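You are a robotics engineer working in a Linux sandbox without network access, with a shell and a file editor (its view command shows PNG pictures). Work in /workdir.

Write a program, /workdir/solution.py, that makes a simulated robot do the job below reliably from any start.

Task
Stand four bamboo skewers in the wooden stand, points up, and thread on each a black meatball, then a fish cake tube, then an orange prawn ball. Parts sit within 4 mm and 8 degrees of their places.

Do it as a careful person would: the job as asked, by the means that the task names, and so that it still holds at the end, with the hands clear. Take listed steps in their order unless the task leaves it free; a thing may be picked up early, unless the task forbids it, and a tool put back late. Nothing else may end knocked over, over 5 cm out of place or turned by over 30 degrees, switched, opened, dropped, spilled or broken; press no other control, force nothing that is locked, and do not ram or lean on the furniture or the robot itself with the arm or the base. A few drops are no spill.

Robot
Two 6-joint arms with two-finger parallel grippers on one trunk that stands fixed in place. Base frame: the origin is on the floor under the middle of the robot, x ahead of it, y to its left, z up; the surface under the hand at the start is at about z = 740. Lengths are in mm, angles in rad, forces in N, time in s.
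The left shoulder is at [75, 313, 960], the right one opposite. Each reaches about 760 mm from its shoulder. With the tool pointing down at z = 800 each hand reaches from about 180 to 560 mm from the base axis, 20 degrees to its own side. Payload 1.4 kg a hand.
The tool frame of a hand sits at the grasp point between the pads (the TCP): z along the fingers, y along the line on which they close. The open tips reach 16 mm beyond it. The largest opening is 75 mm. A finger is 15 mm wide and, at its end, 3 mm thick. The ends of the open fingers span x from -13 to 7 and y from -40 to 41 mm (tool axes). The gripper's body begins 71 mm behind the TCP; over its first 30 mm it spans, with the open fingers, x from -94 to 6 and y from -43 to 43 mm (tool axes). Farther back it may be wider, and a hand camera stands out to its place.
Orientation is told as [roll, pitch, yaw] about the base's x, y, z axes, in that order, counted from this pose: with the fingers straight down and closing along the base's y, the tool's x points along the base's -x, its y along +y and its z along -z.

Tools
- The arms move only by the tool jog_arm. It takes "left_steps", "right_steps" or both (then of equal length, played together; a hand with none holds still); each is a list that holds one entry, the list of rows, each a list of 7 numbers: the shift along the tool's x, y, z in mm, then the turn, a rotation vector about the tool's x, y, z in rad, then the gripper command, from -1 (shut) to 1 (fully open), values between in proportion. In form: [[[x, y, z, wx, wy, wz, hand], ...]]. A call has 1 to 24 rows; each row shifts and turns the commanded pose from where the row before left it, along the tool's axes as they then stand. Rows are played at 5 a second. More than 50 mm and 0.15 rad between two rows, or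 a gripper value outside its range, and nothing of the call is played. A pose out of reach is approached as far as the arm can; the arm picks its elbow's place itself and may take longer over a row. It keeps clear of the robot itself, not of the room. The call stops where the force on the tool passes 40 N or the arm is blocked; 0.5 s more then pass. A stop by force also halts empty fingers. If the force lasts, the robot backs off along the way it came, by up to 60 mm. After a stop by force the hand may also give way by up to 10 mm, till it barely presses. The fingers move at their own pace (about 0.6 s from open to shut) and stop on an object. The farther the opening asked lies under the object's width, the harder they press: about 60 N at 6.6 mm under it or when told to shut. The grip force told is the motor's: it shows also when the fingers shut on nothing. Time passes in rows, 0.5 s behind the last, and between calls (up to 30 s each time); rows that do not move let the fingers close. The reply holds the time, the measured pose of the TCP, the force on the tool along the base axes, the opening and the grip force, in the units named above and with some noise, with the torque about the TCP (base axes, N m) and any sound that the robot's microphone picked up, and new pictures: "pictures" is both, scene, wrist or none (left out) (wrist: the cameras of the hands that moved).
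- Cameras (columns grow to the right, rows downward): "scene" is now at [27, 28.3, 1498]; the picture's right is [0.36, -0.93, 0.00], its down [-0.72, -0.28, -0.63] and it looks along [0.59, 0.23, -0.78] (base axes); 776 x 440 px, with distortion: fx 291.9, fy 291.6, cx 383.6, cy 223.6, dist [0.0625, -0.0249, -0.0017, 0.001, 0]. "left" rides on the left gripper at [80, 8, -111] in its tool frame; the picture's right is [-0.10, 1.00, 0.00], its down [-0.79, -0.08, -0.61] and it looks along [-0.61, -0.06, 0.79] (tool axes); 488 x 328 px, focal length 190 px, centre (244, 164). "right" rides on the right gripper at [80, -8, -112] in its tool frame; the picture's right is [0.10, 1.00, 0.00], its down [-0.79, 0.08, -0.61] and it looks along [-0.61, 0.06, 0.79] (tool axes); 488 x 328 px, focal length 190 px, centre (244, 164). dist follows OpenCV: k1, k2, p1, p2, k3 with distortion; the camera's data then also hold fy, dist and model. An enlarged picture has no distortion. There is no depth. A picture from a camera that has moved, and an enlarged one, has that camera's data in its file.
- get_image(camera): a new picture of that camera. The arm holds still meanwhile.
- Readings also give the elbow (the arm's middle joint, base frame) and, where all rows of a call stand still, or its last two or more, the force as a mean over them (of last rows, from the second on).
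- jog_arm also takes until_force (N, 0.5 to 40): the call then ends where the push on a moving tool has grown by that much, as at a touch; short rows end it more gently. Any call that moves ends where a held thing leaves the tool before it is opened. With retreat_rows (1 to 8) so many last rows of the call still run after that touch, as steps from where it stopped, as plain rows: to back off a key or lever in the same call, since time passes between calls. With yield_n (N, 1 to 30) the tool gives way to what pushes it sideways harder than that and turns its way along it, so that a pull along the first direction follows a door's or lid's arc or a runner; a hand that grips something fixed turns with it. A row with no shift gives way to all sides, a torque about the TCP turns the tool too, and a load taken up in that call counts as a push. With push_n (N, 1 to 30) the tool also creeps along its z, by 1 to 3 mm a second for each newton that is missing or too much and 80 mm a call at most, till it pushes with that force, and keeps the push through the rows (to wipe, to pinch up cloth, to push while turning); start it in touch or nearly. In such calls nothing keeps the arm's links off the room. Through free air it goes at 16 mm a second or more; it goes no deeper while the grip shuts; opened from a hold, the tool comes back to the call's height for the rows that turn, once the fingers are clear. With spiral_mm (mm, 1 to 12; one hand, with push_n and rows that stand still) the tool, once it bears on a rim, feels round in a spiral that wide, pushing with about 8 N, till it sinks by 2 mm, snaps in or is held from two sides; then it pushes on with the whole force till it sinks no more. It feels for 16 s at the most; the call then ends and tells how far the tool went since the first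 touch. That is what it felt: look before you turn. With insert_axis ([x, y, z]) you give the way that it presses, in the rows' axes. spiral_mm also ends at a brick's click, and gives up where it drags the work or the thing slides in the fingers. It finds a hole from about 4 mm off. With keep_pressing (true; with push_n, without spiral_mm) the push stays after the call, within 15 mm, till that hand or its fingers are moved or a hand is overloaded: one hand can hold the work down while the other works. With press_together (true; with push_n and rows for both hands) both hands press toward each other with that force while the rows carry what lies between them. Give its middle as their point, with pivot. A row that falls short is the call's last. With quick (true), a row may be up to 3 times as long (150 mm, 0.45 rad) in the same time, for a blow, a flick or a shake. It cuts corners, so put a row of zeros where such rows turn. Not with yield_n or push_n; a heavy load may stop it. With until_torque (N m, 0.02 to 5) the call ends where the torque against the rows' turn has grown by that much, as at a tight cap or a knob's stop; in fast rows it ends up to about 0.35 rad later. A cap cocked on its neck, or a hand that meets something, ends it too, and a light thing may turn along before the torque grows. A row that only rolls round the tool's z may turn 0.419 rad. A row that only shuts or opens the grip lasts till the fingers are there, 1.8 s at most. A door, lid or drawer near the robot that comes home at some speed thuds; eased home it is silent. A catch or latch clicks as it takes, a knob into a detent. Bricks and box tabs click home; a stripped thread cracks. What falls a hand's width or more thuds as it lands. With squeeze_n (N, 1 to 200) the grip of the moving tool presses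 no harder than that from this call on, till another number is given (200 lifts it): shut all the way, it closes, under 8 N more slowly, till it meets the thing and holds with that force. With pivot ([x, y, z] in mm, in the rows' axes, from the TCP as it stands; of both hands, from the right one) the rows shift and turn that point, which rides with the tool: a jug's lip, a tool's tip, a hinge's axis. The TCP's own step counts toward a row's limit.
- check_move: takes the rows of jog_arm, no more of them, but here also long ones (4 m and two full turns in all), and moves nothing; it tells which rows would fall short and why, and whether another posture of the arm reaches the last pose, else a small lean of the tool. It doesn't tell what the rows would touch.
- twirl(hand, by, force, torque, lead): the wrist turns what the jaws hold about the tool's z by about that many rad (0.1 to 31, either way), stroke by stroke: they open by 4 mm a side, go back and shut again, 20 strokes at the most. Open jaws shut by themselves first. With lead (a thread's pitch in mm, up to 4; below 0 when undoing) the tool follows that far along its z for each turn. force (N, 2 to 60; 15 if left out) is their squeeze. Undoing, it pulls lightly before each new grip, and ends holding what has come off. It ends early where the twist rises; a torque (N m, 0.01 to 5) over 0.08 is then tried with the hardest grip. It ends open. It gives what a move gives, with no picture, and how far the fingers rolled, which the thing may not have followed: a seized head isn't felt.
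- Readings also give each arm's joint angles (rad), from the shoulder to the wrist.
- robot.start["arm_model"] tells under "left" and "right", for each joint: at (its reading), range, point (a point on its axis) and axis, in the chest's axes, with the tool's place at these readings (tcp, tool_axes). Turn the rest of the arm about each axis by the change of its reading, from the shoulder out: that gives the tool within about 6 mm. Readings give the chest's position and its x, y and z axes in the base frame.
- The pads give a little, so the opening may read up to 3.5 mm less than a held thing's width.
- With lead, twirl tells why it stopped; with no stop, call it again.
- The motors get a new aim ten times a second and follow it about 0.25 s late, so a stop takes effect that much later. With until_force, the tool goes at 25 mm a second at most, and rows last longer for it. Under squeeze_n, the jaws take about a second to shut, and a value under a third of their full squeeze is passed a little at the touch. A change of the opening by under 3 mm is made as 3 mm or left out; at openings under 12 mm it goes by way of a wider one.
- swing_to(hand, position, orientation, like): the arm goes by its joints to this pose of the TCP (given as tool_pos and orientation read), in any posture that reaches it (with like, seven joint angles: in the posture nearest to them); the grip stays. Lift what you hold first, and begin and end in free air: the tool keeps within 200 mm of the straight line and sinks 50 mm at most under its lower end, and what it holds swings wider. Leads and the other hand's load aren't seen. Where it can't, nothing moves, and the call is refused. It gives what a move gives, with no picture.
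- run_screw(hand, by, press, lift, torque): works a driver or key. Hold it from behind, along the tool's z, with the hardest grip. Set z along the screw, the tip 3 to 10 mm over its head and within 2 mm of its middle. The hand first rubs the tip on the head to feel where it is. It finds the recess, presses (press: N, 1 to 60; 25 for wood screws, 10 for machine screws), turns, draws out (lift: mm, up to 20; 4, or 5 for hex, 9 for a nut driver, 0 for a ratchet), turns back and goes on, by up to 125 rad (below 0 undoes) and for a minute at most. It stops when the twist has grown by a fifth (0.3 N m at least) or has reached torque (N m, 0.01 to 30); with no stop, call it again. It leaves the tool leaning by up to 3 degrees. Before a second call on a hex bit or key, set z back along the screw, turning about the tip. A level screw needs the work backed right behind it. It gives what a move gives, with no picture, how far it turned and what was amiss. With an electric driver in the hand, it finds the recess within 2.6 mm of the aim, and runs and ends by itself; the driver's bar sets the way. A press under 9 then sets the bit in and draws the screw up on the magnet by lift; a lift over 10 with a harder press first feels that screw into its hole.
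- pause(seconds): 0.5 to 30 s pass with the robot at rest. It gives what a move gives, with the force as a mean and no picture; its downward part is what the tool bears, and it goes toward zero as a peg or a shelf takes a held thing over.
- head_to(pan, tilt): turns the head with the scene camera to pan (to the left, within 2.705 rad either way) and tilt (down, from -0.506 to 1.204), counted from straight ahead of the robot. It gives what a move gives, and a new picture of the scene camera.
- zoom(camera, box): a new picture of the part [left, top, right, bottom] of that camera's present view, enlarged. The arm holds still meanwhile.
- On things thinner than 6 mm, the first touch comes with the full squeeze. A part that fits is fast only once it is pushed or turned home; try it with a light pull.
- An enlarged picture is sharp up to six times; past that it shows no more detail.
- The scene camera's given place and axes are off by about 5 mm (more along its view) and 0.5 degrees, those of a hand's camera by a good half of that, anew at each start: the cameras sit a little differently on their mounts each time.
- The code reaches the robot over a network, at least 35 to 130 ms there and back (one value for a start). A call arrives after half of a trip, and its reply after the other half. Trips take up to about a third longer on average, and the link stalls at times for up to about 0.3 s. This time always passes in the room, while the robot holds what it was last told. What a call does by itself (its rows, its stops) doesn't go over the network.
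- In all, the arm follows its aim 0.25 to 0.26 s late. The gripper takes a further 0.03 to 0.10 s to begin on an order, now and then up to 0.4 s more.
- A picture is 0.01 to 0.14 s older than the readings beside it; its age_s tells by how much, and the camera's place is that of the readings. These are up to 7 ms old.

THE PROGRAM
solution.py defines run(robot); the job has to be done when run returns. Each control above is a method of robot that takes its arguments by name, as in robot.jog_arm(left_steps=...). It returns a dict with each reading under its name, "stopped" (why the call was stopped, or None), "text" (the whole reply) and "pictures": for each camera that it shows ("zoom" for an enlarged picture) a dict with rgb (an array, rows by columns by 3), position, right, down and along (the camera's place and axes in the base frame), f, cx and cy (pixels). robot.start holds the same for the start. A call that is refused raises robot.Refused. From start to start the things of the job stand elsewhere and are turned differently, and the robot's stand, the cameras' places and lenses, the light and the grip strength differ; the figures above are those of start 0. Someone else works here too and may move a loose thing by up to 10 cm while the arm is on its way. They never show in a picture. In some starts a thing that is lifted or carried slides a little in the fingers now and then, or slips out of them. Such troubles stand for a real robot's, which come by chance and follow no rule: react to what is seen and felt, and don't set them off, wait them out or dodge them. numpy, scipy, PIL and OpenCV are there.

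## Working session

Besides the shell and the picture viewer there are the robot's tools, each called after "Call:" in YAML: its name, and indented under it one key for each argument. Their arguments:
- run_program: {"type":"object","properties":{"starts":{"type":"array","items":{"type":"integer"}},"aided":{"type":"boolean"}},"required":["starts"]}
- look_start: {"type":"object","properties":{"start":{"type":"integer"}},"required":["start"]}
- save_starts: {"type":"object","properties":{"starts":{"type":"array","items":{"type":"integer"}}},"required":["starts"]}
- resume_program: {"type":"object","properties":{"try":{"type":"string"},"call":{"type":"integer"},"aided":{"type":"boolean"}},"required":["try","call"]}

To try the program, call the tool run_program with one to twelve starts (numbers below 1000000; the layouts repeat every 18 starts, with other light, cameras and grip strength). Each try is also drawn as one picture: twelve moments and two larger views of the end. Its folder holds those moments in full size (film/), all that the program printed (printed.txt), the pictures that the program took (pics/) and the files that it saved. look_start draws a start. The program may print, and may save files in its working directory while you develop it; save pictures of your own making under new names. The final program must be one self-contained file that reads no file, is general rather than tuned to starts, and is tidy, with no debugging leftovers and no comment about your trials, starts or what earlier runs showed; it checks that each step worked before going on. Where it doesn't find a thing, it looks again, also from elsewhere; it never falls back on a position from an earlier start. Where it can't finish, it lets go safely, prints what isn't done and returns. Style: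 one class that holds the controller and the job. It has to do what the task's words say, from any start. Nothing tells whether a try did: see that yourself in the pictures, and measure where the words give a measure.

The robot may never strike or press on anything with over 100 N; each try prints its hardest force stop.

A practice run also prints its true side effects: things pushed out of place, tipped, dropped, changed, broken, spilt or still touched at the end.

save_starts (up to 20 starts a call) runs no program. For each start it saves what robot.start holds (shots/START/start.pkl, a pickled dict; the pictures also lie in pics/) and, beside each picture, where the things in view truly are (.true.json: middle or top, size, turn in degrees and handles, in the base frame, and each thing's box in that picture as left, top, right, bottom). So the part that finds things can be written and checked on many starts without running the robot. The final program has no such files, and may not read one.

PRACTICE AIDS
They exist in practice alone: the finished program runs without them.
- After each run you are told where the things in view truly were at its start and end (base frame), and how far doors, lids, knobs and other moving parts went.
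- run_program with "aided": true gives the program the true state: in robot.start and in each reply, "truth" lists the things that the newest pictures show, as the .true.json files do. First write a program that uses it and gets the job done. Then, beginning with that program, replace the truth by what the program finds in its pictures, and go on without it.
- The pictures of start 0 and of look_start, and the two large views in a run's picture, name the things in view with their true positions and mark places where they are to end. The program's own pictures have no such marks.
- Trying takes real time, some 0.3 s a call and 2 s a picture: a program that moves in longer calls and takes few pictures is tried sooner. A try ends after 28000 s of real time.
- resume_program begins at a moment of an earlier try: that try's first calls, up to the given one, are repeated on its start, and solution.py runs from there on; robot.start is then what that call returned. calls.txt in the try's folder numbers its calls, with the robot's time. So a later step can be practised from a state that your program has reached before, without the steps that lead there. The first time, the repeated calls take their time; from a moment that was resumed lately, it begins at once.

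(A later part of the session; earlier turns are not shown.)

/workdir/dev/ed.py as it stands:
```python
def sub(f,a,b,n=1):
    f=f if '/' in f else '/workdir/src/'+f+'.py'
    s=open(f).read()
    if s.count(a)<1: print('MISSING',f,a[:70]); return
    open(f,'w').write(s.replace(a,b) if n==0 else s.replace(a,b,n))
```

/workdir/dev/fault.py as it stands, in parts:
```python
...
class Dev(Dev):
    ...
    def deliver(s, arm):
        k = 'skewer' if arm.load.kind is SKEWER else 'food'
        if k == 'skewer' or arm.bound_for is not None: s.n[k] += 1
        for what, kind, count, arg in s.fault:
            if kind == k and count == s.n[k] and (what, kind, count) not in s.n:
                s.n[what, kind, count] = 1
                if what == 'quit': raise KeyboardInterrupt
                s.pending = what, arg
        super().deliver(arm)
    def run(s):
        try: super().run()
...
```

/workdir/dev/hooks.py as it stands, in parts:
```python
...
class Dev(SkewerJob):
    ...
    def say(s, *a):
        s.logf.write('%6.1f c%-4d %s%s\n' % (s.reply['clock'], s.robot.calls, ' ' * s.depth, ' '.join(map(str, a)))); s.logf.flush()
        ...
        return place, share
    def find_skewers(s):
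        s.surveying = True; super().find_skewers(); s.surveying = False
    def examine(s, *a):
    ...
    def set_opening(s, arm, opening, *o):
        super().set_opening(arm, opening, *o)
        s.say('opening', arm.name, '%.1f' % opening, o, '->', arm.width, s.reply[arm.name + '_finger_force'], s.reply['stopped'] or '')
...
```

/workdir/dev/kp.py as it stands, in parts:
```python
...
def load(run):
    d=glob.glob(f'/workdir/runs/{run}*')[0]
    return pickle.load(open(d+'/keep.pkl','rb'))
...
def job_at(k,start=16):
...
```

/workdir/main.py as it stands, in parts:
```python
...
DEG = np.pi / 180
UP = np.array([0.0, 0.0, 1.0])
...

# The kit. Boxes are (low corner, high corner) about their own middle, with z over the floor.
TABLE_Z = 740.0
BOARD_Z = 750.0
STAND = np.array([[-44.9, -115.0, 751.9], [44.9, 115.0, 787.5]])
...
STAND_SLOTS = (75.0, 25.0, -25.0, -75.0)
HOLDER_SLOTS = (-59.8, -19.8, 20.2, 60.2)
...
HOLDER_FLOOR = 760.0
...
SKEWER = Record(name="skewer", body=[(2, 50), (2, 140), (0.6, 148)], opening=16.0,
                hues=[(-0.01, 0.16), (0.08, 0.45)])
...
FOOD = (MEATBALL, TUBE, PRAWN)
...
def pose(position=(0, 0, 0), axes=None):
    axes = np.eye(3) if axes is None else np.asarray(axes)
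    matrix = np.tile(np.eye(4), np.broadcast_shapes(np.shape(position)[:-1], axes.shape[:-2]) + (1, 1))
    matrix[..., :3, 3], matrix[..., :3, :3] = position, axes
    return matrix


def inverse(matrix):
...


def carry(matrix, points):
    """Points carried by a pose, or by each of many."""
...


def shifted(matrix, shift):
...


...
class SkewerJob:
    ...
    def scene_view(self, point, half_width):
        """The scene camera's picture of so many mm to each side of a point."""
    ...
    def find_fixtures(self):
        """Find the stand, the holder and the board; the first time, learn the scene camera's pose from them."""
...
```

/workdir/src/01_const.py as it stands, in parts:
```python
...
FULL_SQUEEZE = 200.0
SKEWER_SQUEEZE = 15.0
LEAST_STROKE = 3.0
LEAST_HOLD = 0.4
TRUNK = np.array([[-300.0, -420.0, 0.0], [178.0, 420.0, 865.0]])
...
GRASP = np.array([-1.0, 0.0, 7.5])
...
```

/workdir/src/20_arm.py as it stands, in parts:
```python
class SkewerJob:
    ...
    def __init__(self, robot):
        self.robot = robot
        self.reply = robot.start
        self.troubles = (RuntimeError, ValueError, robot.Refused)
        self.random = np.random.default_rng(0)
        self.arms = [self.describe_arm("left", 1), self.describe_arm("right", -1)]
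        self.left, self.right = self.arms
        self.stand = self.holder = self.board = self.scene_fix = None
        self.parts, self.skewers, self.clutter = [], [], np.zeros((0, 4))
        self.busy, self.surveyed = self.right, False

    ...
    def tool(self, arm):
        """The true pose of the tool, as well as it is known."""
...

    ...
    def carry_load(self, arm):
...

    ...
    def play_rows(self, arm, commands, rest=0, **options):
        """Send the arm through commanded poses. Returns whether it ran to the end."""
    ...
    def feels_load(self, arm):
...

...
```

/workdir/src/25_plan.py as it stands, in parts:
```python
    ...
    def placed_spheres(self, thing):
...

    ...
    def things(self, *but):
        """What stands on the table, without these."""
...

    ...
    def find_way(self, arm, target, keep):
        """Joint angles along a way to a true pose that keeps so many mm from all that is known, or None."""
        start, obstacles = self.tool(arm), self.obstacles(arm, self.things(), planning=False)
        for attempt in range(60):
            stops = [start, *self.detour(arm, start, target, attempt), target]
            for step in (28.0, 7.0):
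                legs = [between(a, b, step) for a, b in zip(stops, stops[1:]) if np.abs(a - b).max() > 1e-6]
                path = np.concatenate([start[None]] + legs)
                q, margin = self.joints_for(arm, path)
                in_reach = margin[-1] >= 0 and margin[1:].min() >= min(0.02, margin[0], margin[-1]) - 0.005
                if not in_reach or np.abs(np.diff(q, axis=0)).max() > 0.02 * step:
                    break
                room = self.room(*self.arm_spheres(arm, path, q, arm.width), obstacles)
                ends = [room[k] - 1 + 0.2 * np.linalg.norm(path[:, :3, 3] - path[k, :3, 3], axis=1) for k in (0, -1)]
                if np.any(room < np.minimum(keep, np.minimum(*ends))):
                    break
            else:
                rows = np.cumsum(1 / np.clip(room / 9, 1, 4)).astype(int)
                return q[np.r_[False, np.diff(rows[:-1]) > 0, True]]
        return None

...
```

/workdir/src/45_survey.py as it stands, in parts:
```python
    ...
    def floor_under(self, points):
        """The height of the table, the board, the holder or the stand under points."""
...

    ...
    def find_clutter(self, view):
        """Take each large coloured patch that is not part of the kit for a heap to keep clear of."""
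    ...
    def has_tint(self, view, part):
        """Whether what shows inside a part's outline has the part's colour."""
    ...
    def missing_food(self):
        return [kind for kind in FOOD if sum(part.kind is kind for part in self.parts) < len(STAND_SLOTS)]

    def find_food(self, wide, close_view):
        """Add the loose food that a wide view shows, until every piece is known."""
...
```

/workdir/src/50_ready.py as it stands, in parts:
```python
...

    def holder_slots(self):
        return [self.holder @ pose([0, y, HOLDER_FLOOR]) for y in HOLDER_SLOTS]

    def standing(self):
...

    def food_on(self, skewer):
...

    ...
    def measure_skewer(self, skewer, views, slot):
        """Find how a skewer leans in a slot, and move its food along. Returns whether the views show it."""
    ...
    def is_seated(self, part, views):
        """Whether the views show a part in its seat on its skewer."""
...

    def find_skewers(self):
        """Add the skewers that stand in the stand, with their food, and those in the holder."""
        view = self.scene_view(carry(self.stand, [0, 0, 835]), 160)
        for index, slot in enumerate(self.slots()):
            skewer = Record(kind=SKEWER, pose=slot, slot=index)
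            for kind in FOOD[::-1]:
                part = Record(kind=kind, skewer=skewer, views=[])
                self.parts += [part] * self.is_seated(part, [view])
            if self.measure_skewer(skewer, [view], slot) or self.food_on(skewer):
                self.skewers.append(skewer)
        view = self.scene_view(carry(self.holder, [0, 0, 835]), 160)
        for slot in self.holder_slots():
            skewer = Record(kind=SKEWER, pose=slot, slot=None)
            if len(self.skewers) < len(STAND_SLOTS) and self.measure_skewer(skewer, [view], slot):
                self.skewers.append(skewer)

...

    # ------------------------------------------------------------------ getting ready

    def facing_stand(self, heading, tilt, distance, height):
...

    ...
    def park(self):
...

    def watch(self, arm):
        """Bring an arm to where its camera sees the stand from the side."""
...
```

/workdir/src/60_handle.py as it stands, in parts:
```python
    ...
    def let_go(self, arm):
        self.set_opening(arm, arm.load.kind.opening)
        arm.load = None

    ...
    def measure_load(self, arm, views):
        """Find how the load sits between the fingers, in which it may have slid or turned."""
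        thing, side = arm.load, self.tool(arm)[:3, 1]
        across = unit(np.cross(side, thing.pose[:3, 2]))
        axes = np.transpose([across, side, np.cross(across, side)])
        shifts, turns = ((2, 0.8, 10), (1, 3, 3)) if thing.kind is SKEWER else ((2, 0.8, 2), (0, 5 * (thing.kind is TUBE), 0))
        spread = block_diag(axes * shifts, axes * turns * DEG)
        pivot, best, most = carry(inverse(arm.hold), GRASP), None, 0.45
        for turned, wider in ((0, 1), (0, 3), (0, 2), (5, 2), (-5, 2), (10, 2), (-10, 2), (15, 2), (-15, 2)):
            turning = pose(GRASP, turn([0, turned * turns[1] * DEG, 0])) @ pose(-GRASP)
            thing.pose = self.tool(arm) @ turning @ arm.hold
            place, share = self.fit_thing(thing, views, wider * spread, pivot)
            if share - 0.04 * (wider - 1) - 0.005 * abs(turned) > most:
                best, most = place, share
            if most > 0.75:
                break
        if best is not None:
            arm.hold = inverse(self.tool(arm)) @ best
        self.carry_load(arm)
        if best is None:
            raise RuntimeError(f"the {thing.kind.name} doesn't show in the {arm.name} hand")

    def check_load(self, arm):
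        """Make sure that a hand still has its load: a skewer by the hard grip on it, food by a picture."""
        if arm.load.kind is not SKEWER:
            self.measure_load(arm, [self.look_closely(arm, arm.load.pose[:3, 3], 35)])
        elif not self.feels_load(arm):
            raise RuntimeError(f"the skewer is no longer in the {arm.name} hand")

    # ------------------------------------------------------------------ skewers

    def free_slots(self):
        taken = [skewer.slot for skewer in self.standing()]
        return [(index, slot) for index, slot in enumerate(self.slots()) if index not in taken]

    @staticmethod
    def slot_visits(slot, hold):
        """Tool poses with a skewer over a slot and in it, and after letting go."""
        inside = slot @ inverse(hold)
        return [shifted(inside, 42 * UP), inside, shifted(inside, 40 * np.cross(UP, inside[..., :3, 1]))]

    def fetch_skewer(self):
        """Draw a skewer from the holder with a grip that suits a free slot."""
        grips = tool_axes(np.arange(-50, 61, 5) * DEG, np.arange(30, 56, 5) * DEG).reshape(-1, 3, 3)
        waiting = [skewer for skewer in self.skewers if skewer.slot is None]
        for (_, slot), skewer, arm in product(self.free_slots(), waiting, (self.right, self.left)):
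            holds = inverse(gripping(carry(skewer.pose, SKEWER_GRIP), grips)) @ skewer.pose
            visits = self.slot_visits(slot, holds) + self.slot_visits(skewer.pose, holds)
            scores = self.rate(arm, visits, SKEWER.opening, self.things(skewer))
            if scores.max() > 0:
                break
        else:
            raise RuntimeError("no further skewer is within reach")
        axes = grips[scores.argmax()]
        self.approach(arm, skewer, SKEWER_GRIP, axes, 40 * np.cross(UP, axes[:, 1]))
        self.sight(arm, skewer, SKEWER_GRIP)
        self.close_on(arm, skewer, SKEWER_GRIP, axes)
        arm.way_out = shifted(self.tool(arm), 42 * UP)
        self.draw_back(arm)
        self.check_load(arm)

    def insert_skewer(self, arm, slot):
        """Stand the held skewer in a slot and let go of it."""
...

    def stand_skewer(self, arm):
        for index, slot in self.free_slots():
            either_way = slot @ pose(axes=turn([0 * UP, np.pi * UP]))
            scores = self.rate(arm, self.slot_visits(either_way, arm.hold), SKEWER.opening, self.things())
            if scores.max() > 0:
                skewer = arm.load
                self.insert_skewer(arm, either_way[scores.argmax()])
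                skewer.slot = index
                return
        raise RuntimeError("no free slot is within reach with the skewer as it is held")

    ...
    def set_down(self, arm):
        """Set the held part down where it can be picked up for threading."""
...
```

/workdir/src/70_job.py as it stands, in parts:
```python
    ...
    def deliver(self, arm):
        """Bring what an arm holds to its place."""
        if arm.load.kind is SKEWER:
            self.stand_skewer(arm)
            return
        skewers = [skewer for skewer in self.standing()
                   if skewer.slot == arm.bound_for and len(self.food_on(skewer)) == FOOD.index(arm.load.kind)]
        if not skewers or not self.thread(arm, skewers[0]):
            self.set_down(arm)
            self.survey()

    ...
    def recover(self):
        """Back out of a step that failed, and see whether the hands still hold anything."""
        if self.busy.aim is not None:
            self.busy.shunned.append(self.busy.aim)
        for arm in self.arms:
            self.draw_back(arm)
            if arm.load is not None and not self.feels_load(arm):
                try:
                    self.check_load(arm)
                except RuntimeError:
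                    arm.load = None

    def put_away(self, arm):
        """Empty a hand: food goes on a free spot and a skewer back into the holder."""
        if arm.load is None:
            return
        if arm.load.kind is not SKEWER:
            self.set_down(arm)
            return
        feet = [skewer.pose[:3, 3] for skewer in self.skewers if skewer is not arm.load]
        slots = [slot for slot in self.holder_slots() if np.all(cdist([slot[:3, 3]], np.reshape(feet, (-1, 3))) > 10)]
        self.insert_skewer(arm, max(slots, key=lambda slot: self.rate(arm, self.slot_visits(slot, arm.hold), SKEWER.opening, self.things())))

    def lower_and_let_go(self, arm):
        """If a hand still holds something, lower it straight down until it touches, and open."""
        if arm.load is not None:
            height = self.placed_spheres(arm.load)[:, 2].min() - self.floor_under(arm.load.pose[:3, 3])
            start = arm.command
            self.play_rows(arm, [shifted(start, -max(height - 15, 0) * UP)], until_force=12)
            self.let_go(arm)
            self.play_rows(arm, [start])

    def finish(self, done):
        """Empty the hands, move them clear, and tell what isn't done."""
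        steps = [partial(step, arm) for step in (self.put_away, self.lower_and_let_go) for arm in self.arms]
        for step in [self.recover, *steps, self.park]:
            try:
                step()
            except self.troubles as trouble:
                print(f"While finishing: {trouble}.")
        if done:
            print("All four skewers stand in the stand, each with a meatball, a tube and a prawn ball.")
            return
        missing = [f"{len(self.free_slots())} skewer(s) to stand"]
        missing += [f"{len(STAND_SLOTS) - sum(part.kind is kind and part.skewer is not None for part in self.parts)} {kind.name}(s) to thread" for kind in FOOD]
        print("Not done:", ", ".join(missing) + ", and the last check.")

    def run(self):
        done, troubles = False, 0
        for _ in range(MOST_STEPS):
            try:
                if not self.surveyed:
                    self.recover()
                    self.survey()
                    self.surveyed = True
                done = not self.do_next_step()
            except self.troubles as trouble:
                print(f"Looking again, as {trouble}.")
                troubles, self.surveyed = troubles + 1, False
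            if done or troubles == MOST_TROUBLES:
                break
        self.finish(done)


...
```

```bash
cd /workdir && cat > /tmp/e.py <<'E'
import sys,re; sys.path.insert(0,'dev')
from ed import sub
s=open('src/50_ready.py').read()
a=s.index('    def find_skewers(self):'); b=s.index('    # ------------------------------------------------------------------ getting ready')
s=s[:a]+'''    def find_skewers(self, close_view):
        """Add the skewers that stand in the stand, with their food, and those in the holder."""
        for block, slots in ((self.stand, self.free_slots()), (self.holder, self.free_holder_slots())):
            view = close_view(carry(block, 835 * UP), 160) if len(self.skewers) < COUNT else None
            for index, slot in slots:
                if len(self.skewers) == COUNT:
                    return
                skewer = Record(kind=SKEWER, pose=slot, slot=index)
                for kind in FOOD[::-1] if block is self.stand else ():
                    part = Record(kind=kind, skewer=skewer, views=[])
                    if self.is_seated(part, [view]):
                        self.parts.append(part)
                if self.measure_skewer(skewer, [view], slot) or self.food_on(skewer):
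                    self.skewers.append(skewer)

    def survey(self):
        """Move the arms aside and find anew all but what they hold; what is missing, with their cameras too."""
        self.park()
        self.find_fixtures()
        loads = [arm.load for arm in self.arms if arm.load is not None]
        self.skewers = [thing for thing in loads if thing.kind is SKEWER]
        self.parts = [thing for thing in loads if thing.kind is not SKEWER]
        for arm in self.arms:
            arm.watch = self.facing_stand(-55 * DEG * arm.side, 45 * DEG, 265, 985)
        wide = self.scene_view(carry(self.board, [-50, 0, BOARD_Z]), 600)
        self.find_clutter(wide)
        self.find_skewers(self.scene_view)
        self.find_food(wide, self.scene_view)
        for arm in self.arms:
            if (self.missing_food() or len(self.skewers) < COUNT) and arm.calibrated and arm.load is None:
                self.watch(arm)
                self.find_skewers(partial(self.look_closely, arm))
                self.find_food(arm.whole, partial(self.look_closely, arm))

'''+s[b:]
open('src/50_ready.py','w').write(s)
sub('src/50_ready.py','''    def holder_slots(self):
        return [self.holder @ pose([0, y, HOLDER_FLOOR]) for y in HOLDER_SLOTS]
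''','''    def free_slots(self):
        """Numbers and poses of the stand's slots that have no skewer."""
        taken = [skewer.slot for skewer in self.standing()]
        return [(index, slot) for index, slot in enumerate(self.slots()) if index not in taken]

    def free_holder_slots(self):
        """The same for the holder, whose slots have no number."""
        slots = [self.holder @ pose([0, y, HOLDER_FLOOR]) for y in HOLDER_SLOTS]
        return [(None, slot) for slot in slots
                if all(np.linalg.norm(slot[:3, 3] - thing.pose[:3, 3]) > 10 for thing in self.things())]
''')
sub('src/45_survey.py','< len(STAND_SLOTS)]','< COUNT]')
sub('src/01_const.py','with z over the floor.\n','with z over the floor.\nCOUNT = 4\n')
sub('src/60_handle.py','''    def free_slots(self):
        taken = [skewer.slot for skewer in self.standing()]
        return [(index, slot) for index, slot in enumerate(self.slots()) if index not in taken]

''','')
sub('src/60_handle.py','''    def stand_skewer(self, arm):
        for index, slot in self.free_slots():
''','''    def stand_skewer(self, arm, slots):
        """Stand the held skewer in the first of these slots that it can reach."""
        for index, slot in slots:
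''')
s=open('src/70_job.py').read()
a=s.index('    def put_away(self, arm):'); b=s.index('    def run(self):')
s=s[:a]+'''    def put_away(self, arm):
        """Empty a hand: food goes on a free spot and a skewer back into the holder."""
        if arm.load is not None and arm.load.kind is SKEWER:
            self.stand_skewer(arm, self.free_holder_slots())
        elif arm.load is not None:
            self.set_down(arm)

    def lower_and_let_go(self, arm):
        """If a hand still holds something, lower that straight down to the table, or until it touches, and open."""
        if arm.load is not None:
            balls = self.placed_spheres(arm.load)
            height = np.min(balls[:, 2] - balls[:, 3] - self.floor_under(balls[:, :3]))
            start = arm.command
            self.play_rows(arm, [shifted(start, -max(height - 10, 0) * UP)], until_force=15)
            self.let_go(arm)
            self.play_rows(arm, [start])

    def finish(self, done):
        """Empty the hands, move them clear, and tell what isn't done."""
        steps = [self.recover]
        for empty in (self.put_away, self.lower_and_let_go):
            steps += [partial(empty, self.left), partial(empty, self.right), self.park]
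        for step in steps:
            try:
                step()
            except self.troubles as trouble:
                print(f"While finishing: {trouble}.")
        if done:
            print("All four skewers stand in the stand, each with a meatball, a tube and a prawn ball.")
            return
        threaded = [part.kind for part in self.parts if part.skewer is not None]
        left = [(COUNT - len(self.standing()), "skewer(s) to stand")]
        left += [(COUNT - sum(kind is other for other in threaded), f"{kind.name}(s) to thread") for kind in FOOD]
        print("Not done:", "".join(f"{count} {what}, " for count, what in left if count) + "the last check.")

'''+s[b:]
open('src/70_job.py','w').write(s)
sub('src/70_job.py','self.stand_skewer(arm)\n','self.stand_skewer(arm, self.free_slots())\n')
sub('src/70_job.py','''                except RuntimeError:
                    arm.load = None
''','''                except RuntimeError:
                    self.skewers = [skewer for skewer in self.skewers if skewer is not arm.load]
                    self.parts = [part for part in self.parts if part is not arm.load]
                    arm.load = None
''')
sub('src/20_arm.py','(RuntimeError, ValueError, robot.Refused)','(RuntimeError, ValueError, IndexError, cv2.error, robot.Refused)')
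sub('dev/hooks.py','''    def find_skewers(s):
        s.surveying = True; super().find_skewers(); s.surveying = False''','''    def find_skewers(s, *a):
        s.surveying = True; super().find_skewers(*a); s.surveying = False''')
sub('src/25_plan.py','room[k] - 1 + 0.2 * np','room[k] - 1 + keep / 80 * np')
sub('src/60_handle.py','''        if best is not None:
            arm.hold = inverse(self.tool(arm)) @ best
        self.carry_load(arm)
        if best is None:
            raise RuntimeError(f"the {thing.kind.name} doesn't show in the {arm.name} hand")
''','''        thing.pose = best
        plain = most > 0.6 and thing.kind is not SKEWER and any(self.has_tint(view, thing) for view in views)
        if not plain and not (most > 0.45 and self.feels_load(arm)):
            self.carry_load(arm)
            raise RuntimeError(f"the {thing.kind.name} doesn't show in the {arm.name} hand")
        arm.hold = inverse(self.tool(arm)) @ best
''')
sub('src/60_handle.py','pivot, best, most = carry(inverse(arm.hold), GRASP), None, 0.45','pivot, best, most = carry(inverse(arm.hold), GRASP), thing.pose, 0.0')
sub('src/60_handle.py','''            if share - 0.04 * (wider - 1) - 0.005 * abs(turned) > most:
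                best, most = place, share
''','''            if share - 0.04 * (wider - 1) - 0.005 * abs(turned) > most:
                best, most = place, share
''')
E
python3 /tmp/e.py && dev/build.sh dev/hooks.py dev/fault.py
cat > /tmp/t.py <<'E'
import sys; sys.path.insert(0,'/workdir/dev')
from kp import *
import collections
R=collections.Counter()
for run in ('032_start52','032_start53','032_start54','032_start55','032_start56','032_start57','033_start60','033_start58'):
    K=load(run)
    for n,k in enumerate(K):
        if k['tag']=='fit' and k['held'] and k['kind']!='skewer' and k['share']>0.6:
            j,thing,views=job_at(k,int(run.split('start')[1])); thing.pose=k['place']
            d=min(np.linalg.norm(carry(k['W'],t['centre'])-thing.pose[:3,3]) for t in k['truth'] if thing.kind.name in t['name'] and 'centre' in t)
            R[k['kind'],len(views),bool(d<10),any(j.has_tint(v,thing) for v in views)]+=1
for k in sorted(R): print(k,R[k])
E
python3 /tmp/t.py
```

```text
MISSING src/01_const.py with z over the floor.

('fish cake tube', 1, False, False) 5
('fish cake tube', 1, False, True) 3
('fish cake tube', 1, True, False) 5
('fish cake tube', 1, True, True) 27
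('fish cake tube', 2, False, False) 3
('fish cake tube', 2, False, True) 9
('fish cake tube', 2, True, False) 20
('fish cake tube', 2, True, True) 66
('meatball', 1, False, True) 4
('meatball', 1, True, True) 34
('meatball', 2, False, True) 28
('meatball', 2, True, True) 213
('prawn ball', 1, False, True) 1
('prawn ball', 1, True, False) 3
('prawn ball', 1, True, True) 42
('prawn ball', 2, False, True) 3
('prawn ball', 2, True, True) 113
```

```bash
cd /workdir && grep -n 'The kit' -A3 src/01_const.py; grep -n COUNT src/01_const.py; cat dev/ed.py; grep -rn -i 'squeeze' --include=*.md --include=*.txt dev 2>/dev/null | head; grep -il 'dent\|spoil' runs/*/*.txt | head
```

```text
def sub(f,a,b,n=1):
    f=f if '/' in f else '/workdir/src/'+f+'.py'
    s=open(f).read()
    if s.count(a)<1: print('MISSING',f,a[:70]); return
    open(f,'w').write(s.replace(a,b) if n==0 else s.replace(a,b,n))
```

```bash
cd /workdir && grep -n 'The kit' -A3 src/00_head.py; python3 - <<'E'
import sys,re; sys.path.insert(0,'dev')
from ed import sub
sub('src/00_head.py','with z over the floor.\n','with z over the floor.\nCOUNT = 4\n')
sub('src/01_const.py','SKEWER_SQUEEZE = 15.0\n','SKEWER_SQUEEZE = 15.0\nFOOD_SQUEEZE = 2.5\n')
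sub('src/60_handle.py','''        thing.pose = best
        plain = most > 0.6 and thing.kind is not SKEWER and any(self.has_tint(view, thing) for view in views)
        if not plain and not (most > 0.45 and self.feels_load(arm)):
            self.carry_load(arm)
            raise RuntimeError(f"the {thing.kind.name} doesn't show in the {arm.name} hand")
        arm.hold = inverse(self.tool(arm)) @ best
''','''        if best is not None:
            arm.hold = inverse(self.tool(arm)) @ best
        self.carry_load(arm)
        if best is None:
            raise RuntimeError(f"the {thing.kind.name} doesn't show in the {arm.name} hand")
''')
sub('src/60_handle.py','thing.pose, 0.0\n','None, 0.45\n')
sub('src/60_handle.py','''        thing, side = arm.load, self.tool(arm)[:3, 1]
''','''        self.check_load(arm)
        thing, side = arm.load, self.tool(arm)[:3, 1]
''')
s=open('src/60_handle.py').read()
a=s.index('    def check_load(self, arm):'); b=s.index('    # ------------------------------------------------------------------ skewers')
s=s[:a]+'''    def check_load(self, arm):
        """Make sure that a hand still has its load. Fingers that feel nothing try a light squeeze."""
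        if arm.load is None or self.feels_load(arm):
            return
        self.set_opening(arm, 0.0, FOOD_SQUEEZE)
        if not self.feels_load(arm):
            lost, arm.load = arm.load, None
            self.skewers = [skewer for skewer in self.skewers if skewer is not lost]
            self.parts = [part for part in self.parts if part is not lost]
            raise RuntimeError(f"the {lost.kind.name} is no longer in the {arm.name} hand")

'''+s[b:]
open('src/60_handle.py','w').write(s)
sub('src/60_handle.py','        self.set_opening(arm, arm.load.kind.opening)\n','        self.set_opening(arm, arm.load.kind.opening, SKEWER_SQUEEZE if arm.load.kind is SKEWER else FOOD_SQUEEZE)\n')
s=open('src/70_job.py').read()
a=s.index('            if arm.load is not None and not self.feels_load(arm):'); b=s.index('    def put_away')
s=s[:a]+'            self.check_load(arm)\n\n'+s[b:]
open('src/70_job.py','w').write(s)
sub('dev/fault.py','''                if what == 'quit': raise KeyboardInterrupt
''','''                if what == 'quit': raise KeyboardInterrupt
                if what == 'squeeze':
                    s.say('INJECT squeeze'); s.set_opening(arm, 0.0, FOOD_SQUEEZE); continue
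''')
s=open('dev/fault.py').read()
s=re.sub(r'FAULTS = .*','FAULTS = {"*": [("squeeze", "food", k, 0) for k in range(1, 13)]}',s,1)
open('dev/fault.py','w').write(s)
E
dev/build.sh dev/hooks.py dev/fault.py; grep -n 'check_load' src/*.py
```

```text
23:# The kit. Boxes are (low corner, high corner) about their own middle, with z over the floor.
24-TABLE_Z = 740.0
25-BOARD_Z = 750.0
26-STAND = np.array([[-44.9, -115.0, 751.9], [44.9, 115.0, 787.5]])
src/60_handle.py:59:        self.check_load(arm)
src/60_handle.py:80:    def check_load(self, arm):
src/60_handle.py:117:        self.check_load(arm)
src/60_handle.py:242:            self.check_load(arm)
src/60_handle.py:277:        self.check_load(arm)
src/70_job.py:85:            self.check_load(arm)<stdin>:48: DeprecationWarning: 'count' is passed as positional argument
```

Call:
run_program:
  starts: [61]
  aided: true

```text
start 61: the program ran to its end; ended at 1005 s after 784 calls; force stops 0; side effects: none; picture: runs/034_start61/film.png
truly, at the start (base frame, mm): bamboo skewer middle [662.0, -120.0, 834.0], turned -90.0 degrees; pierced meatball middle [414.0, 362.0, 762.0], turned 173.0 degrees; fish cake tube middle [664.0, 5.0, 763.0], turned -86.0 degrees; pierced prawn ball middle [479.0, -223.0, 762.0], turned -82.0 degrees; bamboo skewer middle [662.0, -160.0, 834.0], turned -90.0 degrees; pierced meatball middle [343.0, 122.0, 752.0], turned -86.0 degrees; fish cake tube middle [545.0, 291.0, 763.0], turned -5.0 degrees; pierced prawn ball middle [346.0, -19.0, 752.0], turned 18.0 degrees; bamboo skewer middle [662.0, -200.0, 834.0], turned -90.0 degrees; pierced meatball middle [379.0, 281.0, 752.0], turned 159.0 degrees; fish cake tube middle [617.0, 265.0, 763.0], turned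 -7.0 degrees; pierced prawn ball middle [376.0, -91.0, 752.0], turned 89.0 degrees; bamboo skewer middle [662.0, -240.0, 834.0], turned -90.0 degrees; pierced meatball middle [501.0, 397.0, 762.0], turned 98.0 degrees; fish cake tube middle [642.0, 363.0, 763.0], turned -52.0 degrees; pierced prawn ball middle [367.0, -185.0, 752.0], turned -105.0 degrees
truly, at the end (base frame, mm): bamboo skewer middle [477.0, -15.0, 836.0], turned -91.0 degrees; pierced meatball middle [478.0, 135.0, 824.0], turned 141.0 degrees; fish cake tube middle [476.0, -16.0, 849.0], turned -44.0 degrees; pierced prawn ball middle [477.0, 85.0, 875.0], turned -74.0 degrees; bamboo skewer middle [477.0, 35.0, 836.0], turned -91.0 degrees; pierced meatball middle [477.0, -15.0, 824.0], turned -41.0 degrees; fish cake tube middle [476.0, 135.0, 849.0], turned -22.0 degrees; pierced prawn ball middle [477.0, 134.0, 875.0], turned 56.0 degrees; bamboo skewer middle [477.0, 85.0, 836.0], turned -90.0 degrees; pierced meatball middle [478.0, 35.0, 824.0], turned 166.0 degrees; fish cake tube middle [478.0, 86.0, 849.0], turned 8.0 degrees; pierced prawn ball middle [376.0, -91.0, 752.0], turned 89.0 degrees; bamboo skewer middle [477.0, 135.0, 836.0], turned -88.0 degrees; pierced meatball middle [477.0, 85.0, 824.0], turned 82.0 degrees; fish cake tube middle [477.0, 35.0, 849.0], turned -69.0 degrees; pierced prawn ball middle [367.0, -185.0, 752.0], turned -105.0 degrees
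FAULT [('squeeze', 'food', 1, 0), ('squeeze', 'food', 2, 0), ('squeeze', 'food', 3, 0), ('squeeze', 'food', 4, 0), ('squeeze', 'food', 5, 0), ('squeeze', 'food', 6, 0), ('squeeze', 'food', 7, 0), ('squeeze', 'food', 8, 0), ('squeeze', 'food', 9, 0), ('squeeze', 'food', 10, 0), ('squeeze', 'food', 11, 0), ('squeeze', 'food', 12, 0)] /workdir/runs/034_start61
Looking again, as the fish cake tube is no longer where it was seen.
Looking again, as the fish cake tube is no longer in the left hand.
Looking again, as the fish cake tube is no longer in the left hand.
Looking again, as the fish cake tube is no longer in the left hand.
Looking again, as the fish cake tube is no longer in the left hand.
Looking again, as the right arm didn't get through (it fell short).
Looking again, as the right arm finds no free way to [ 250. -470. 1000.].
Looking again, as the right arm finds no free way to [ 250. -470. 1000.].
Looking again, as the right arm finds no free way to [ 250. -470. 1000.].
Looking again, as the right arm finds no free way to [ 250. -470. 1000.].
Looking again, as the right arm finds no free way to [ 250. -470. 1000.].
Looking again, as the right arm finds no free way to [ 250. -470. 1000.].
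Looking again, as the right arm finds no free way to [ 250. -470. 1000.].
Looking again, as the right arm finds no free way to [ 250. -470. 1000.].
While finishing: the right arm finds no free way to [ 250. -470. 1000.].
While finishing: the right arm finds no free way to [ 250. -470. 1000.].
Not done: 2 prawn ball(s) to thread, the last check.
WORST 100.0 mm 3 deg clock 975 calls 783 pics 358 cpu 122
```

```bash
cd /workdir && ls && ls src dev runs | tail -80 && wc -l src/*.py
```

```text
__pycache__
dev
main.py
pics
runs
shots
solution.py
src
start0
survey.py
008_start16
009_start6
010_start6
011_start16
011_start6
012_start6
013_start6
014_start16
015_start16
016_start16
017_start16
018_start0
018_start16
018_start6
018_start9
019_start0
020_start0
021_start0
022_start0
023_start0
023_start16
024_start0
025_start0
026_start0
026_start16
026_start4
026_start6
027_start19
027_start20
027_start21
027_start23
027_start25
027_start26
028_start26
028_start28
028_start29
028_start30
028_start31
028_start32
029_start33
029_start35
029_start36
029_start40
029_start42
029_start45
030_start37
030_start38
030_start39
030_start41
030_start43
030_start44
031_start46
031_start47
031_start48
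031_start49
031_start50
031_start51
032_start52
032_start53
032_start54
032_start55
032_start56
032_start57
033_start58
033_start59
033_start60
034_start61

src:
00_head.py
01_const.py
10_geom.py
20_arm.py
25_plan.py
30_see.py
40_things.py
45_survey.py
50_ready.py
60_handle.py
70_job.py
    63 src/00_head.py
    54 src/01_const.py
   271 src/10_geom.py
   270 src/20_arm.py
   145 src/25_plan.py
   268 src/30_see.py
    92 src/40_things.py
   137 src/45_survey.py
   111 src/50_ready.py
   355 src/60_handle.py
   140 src/70_job.py
  1906 total
```

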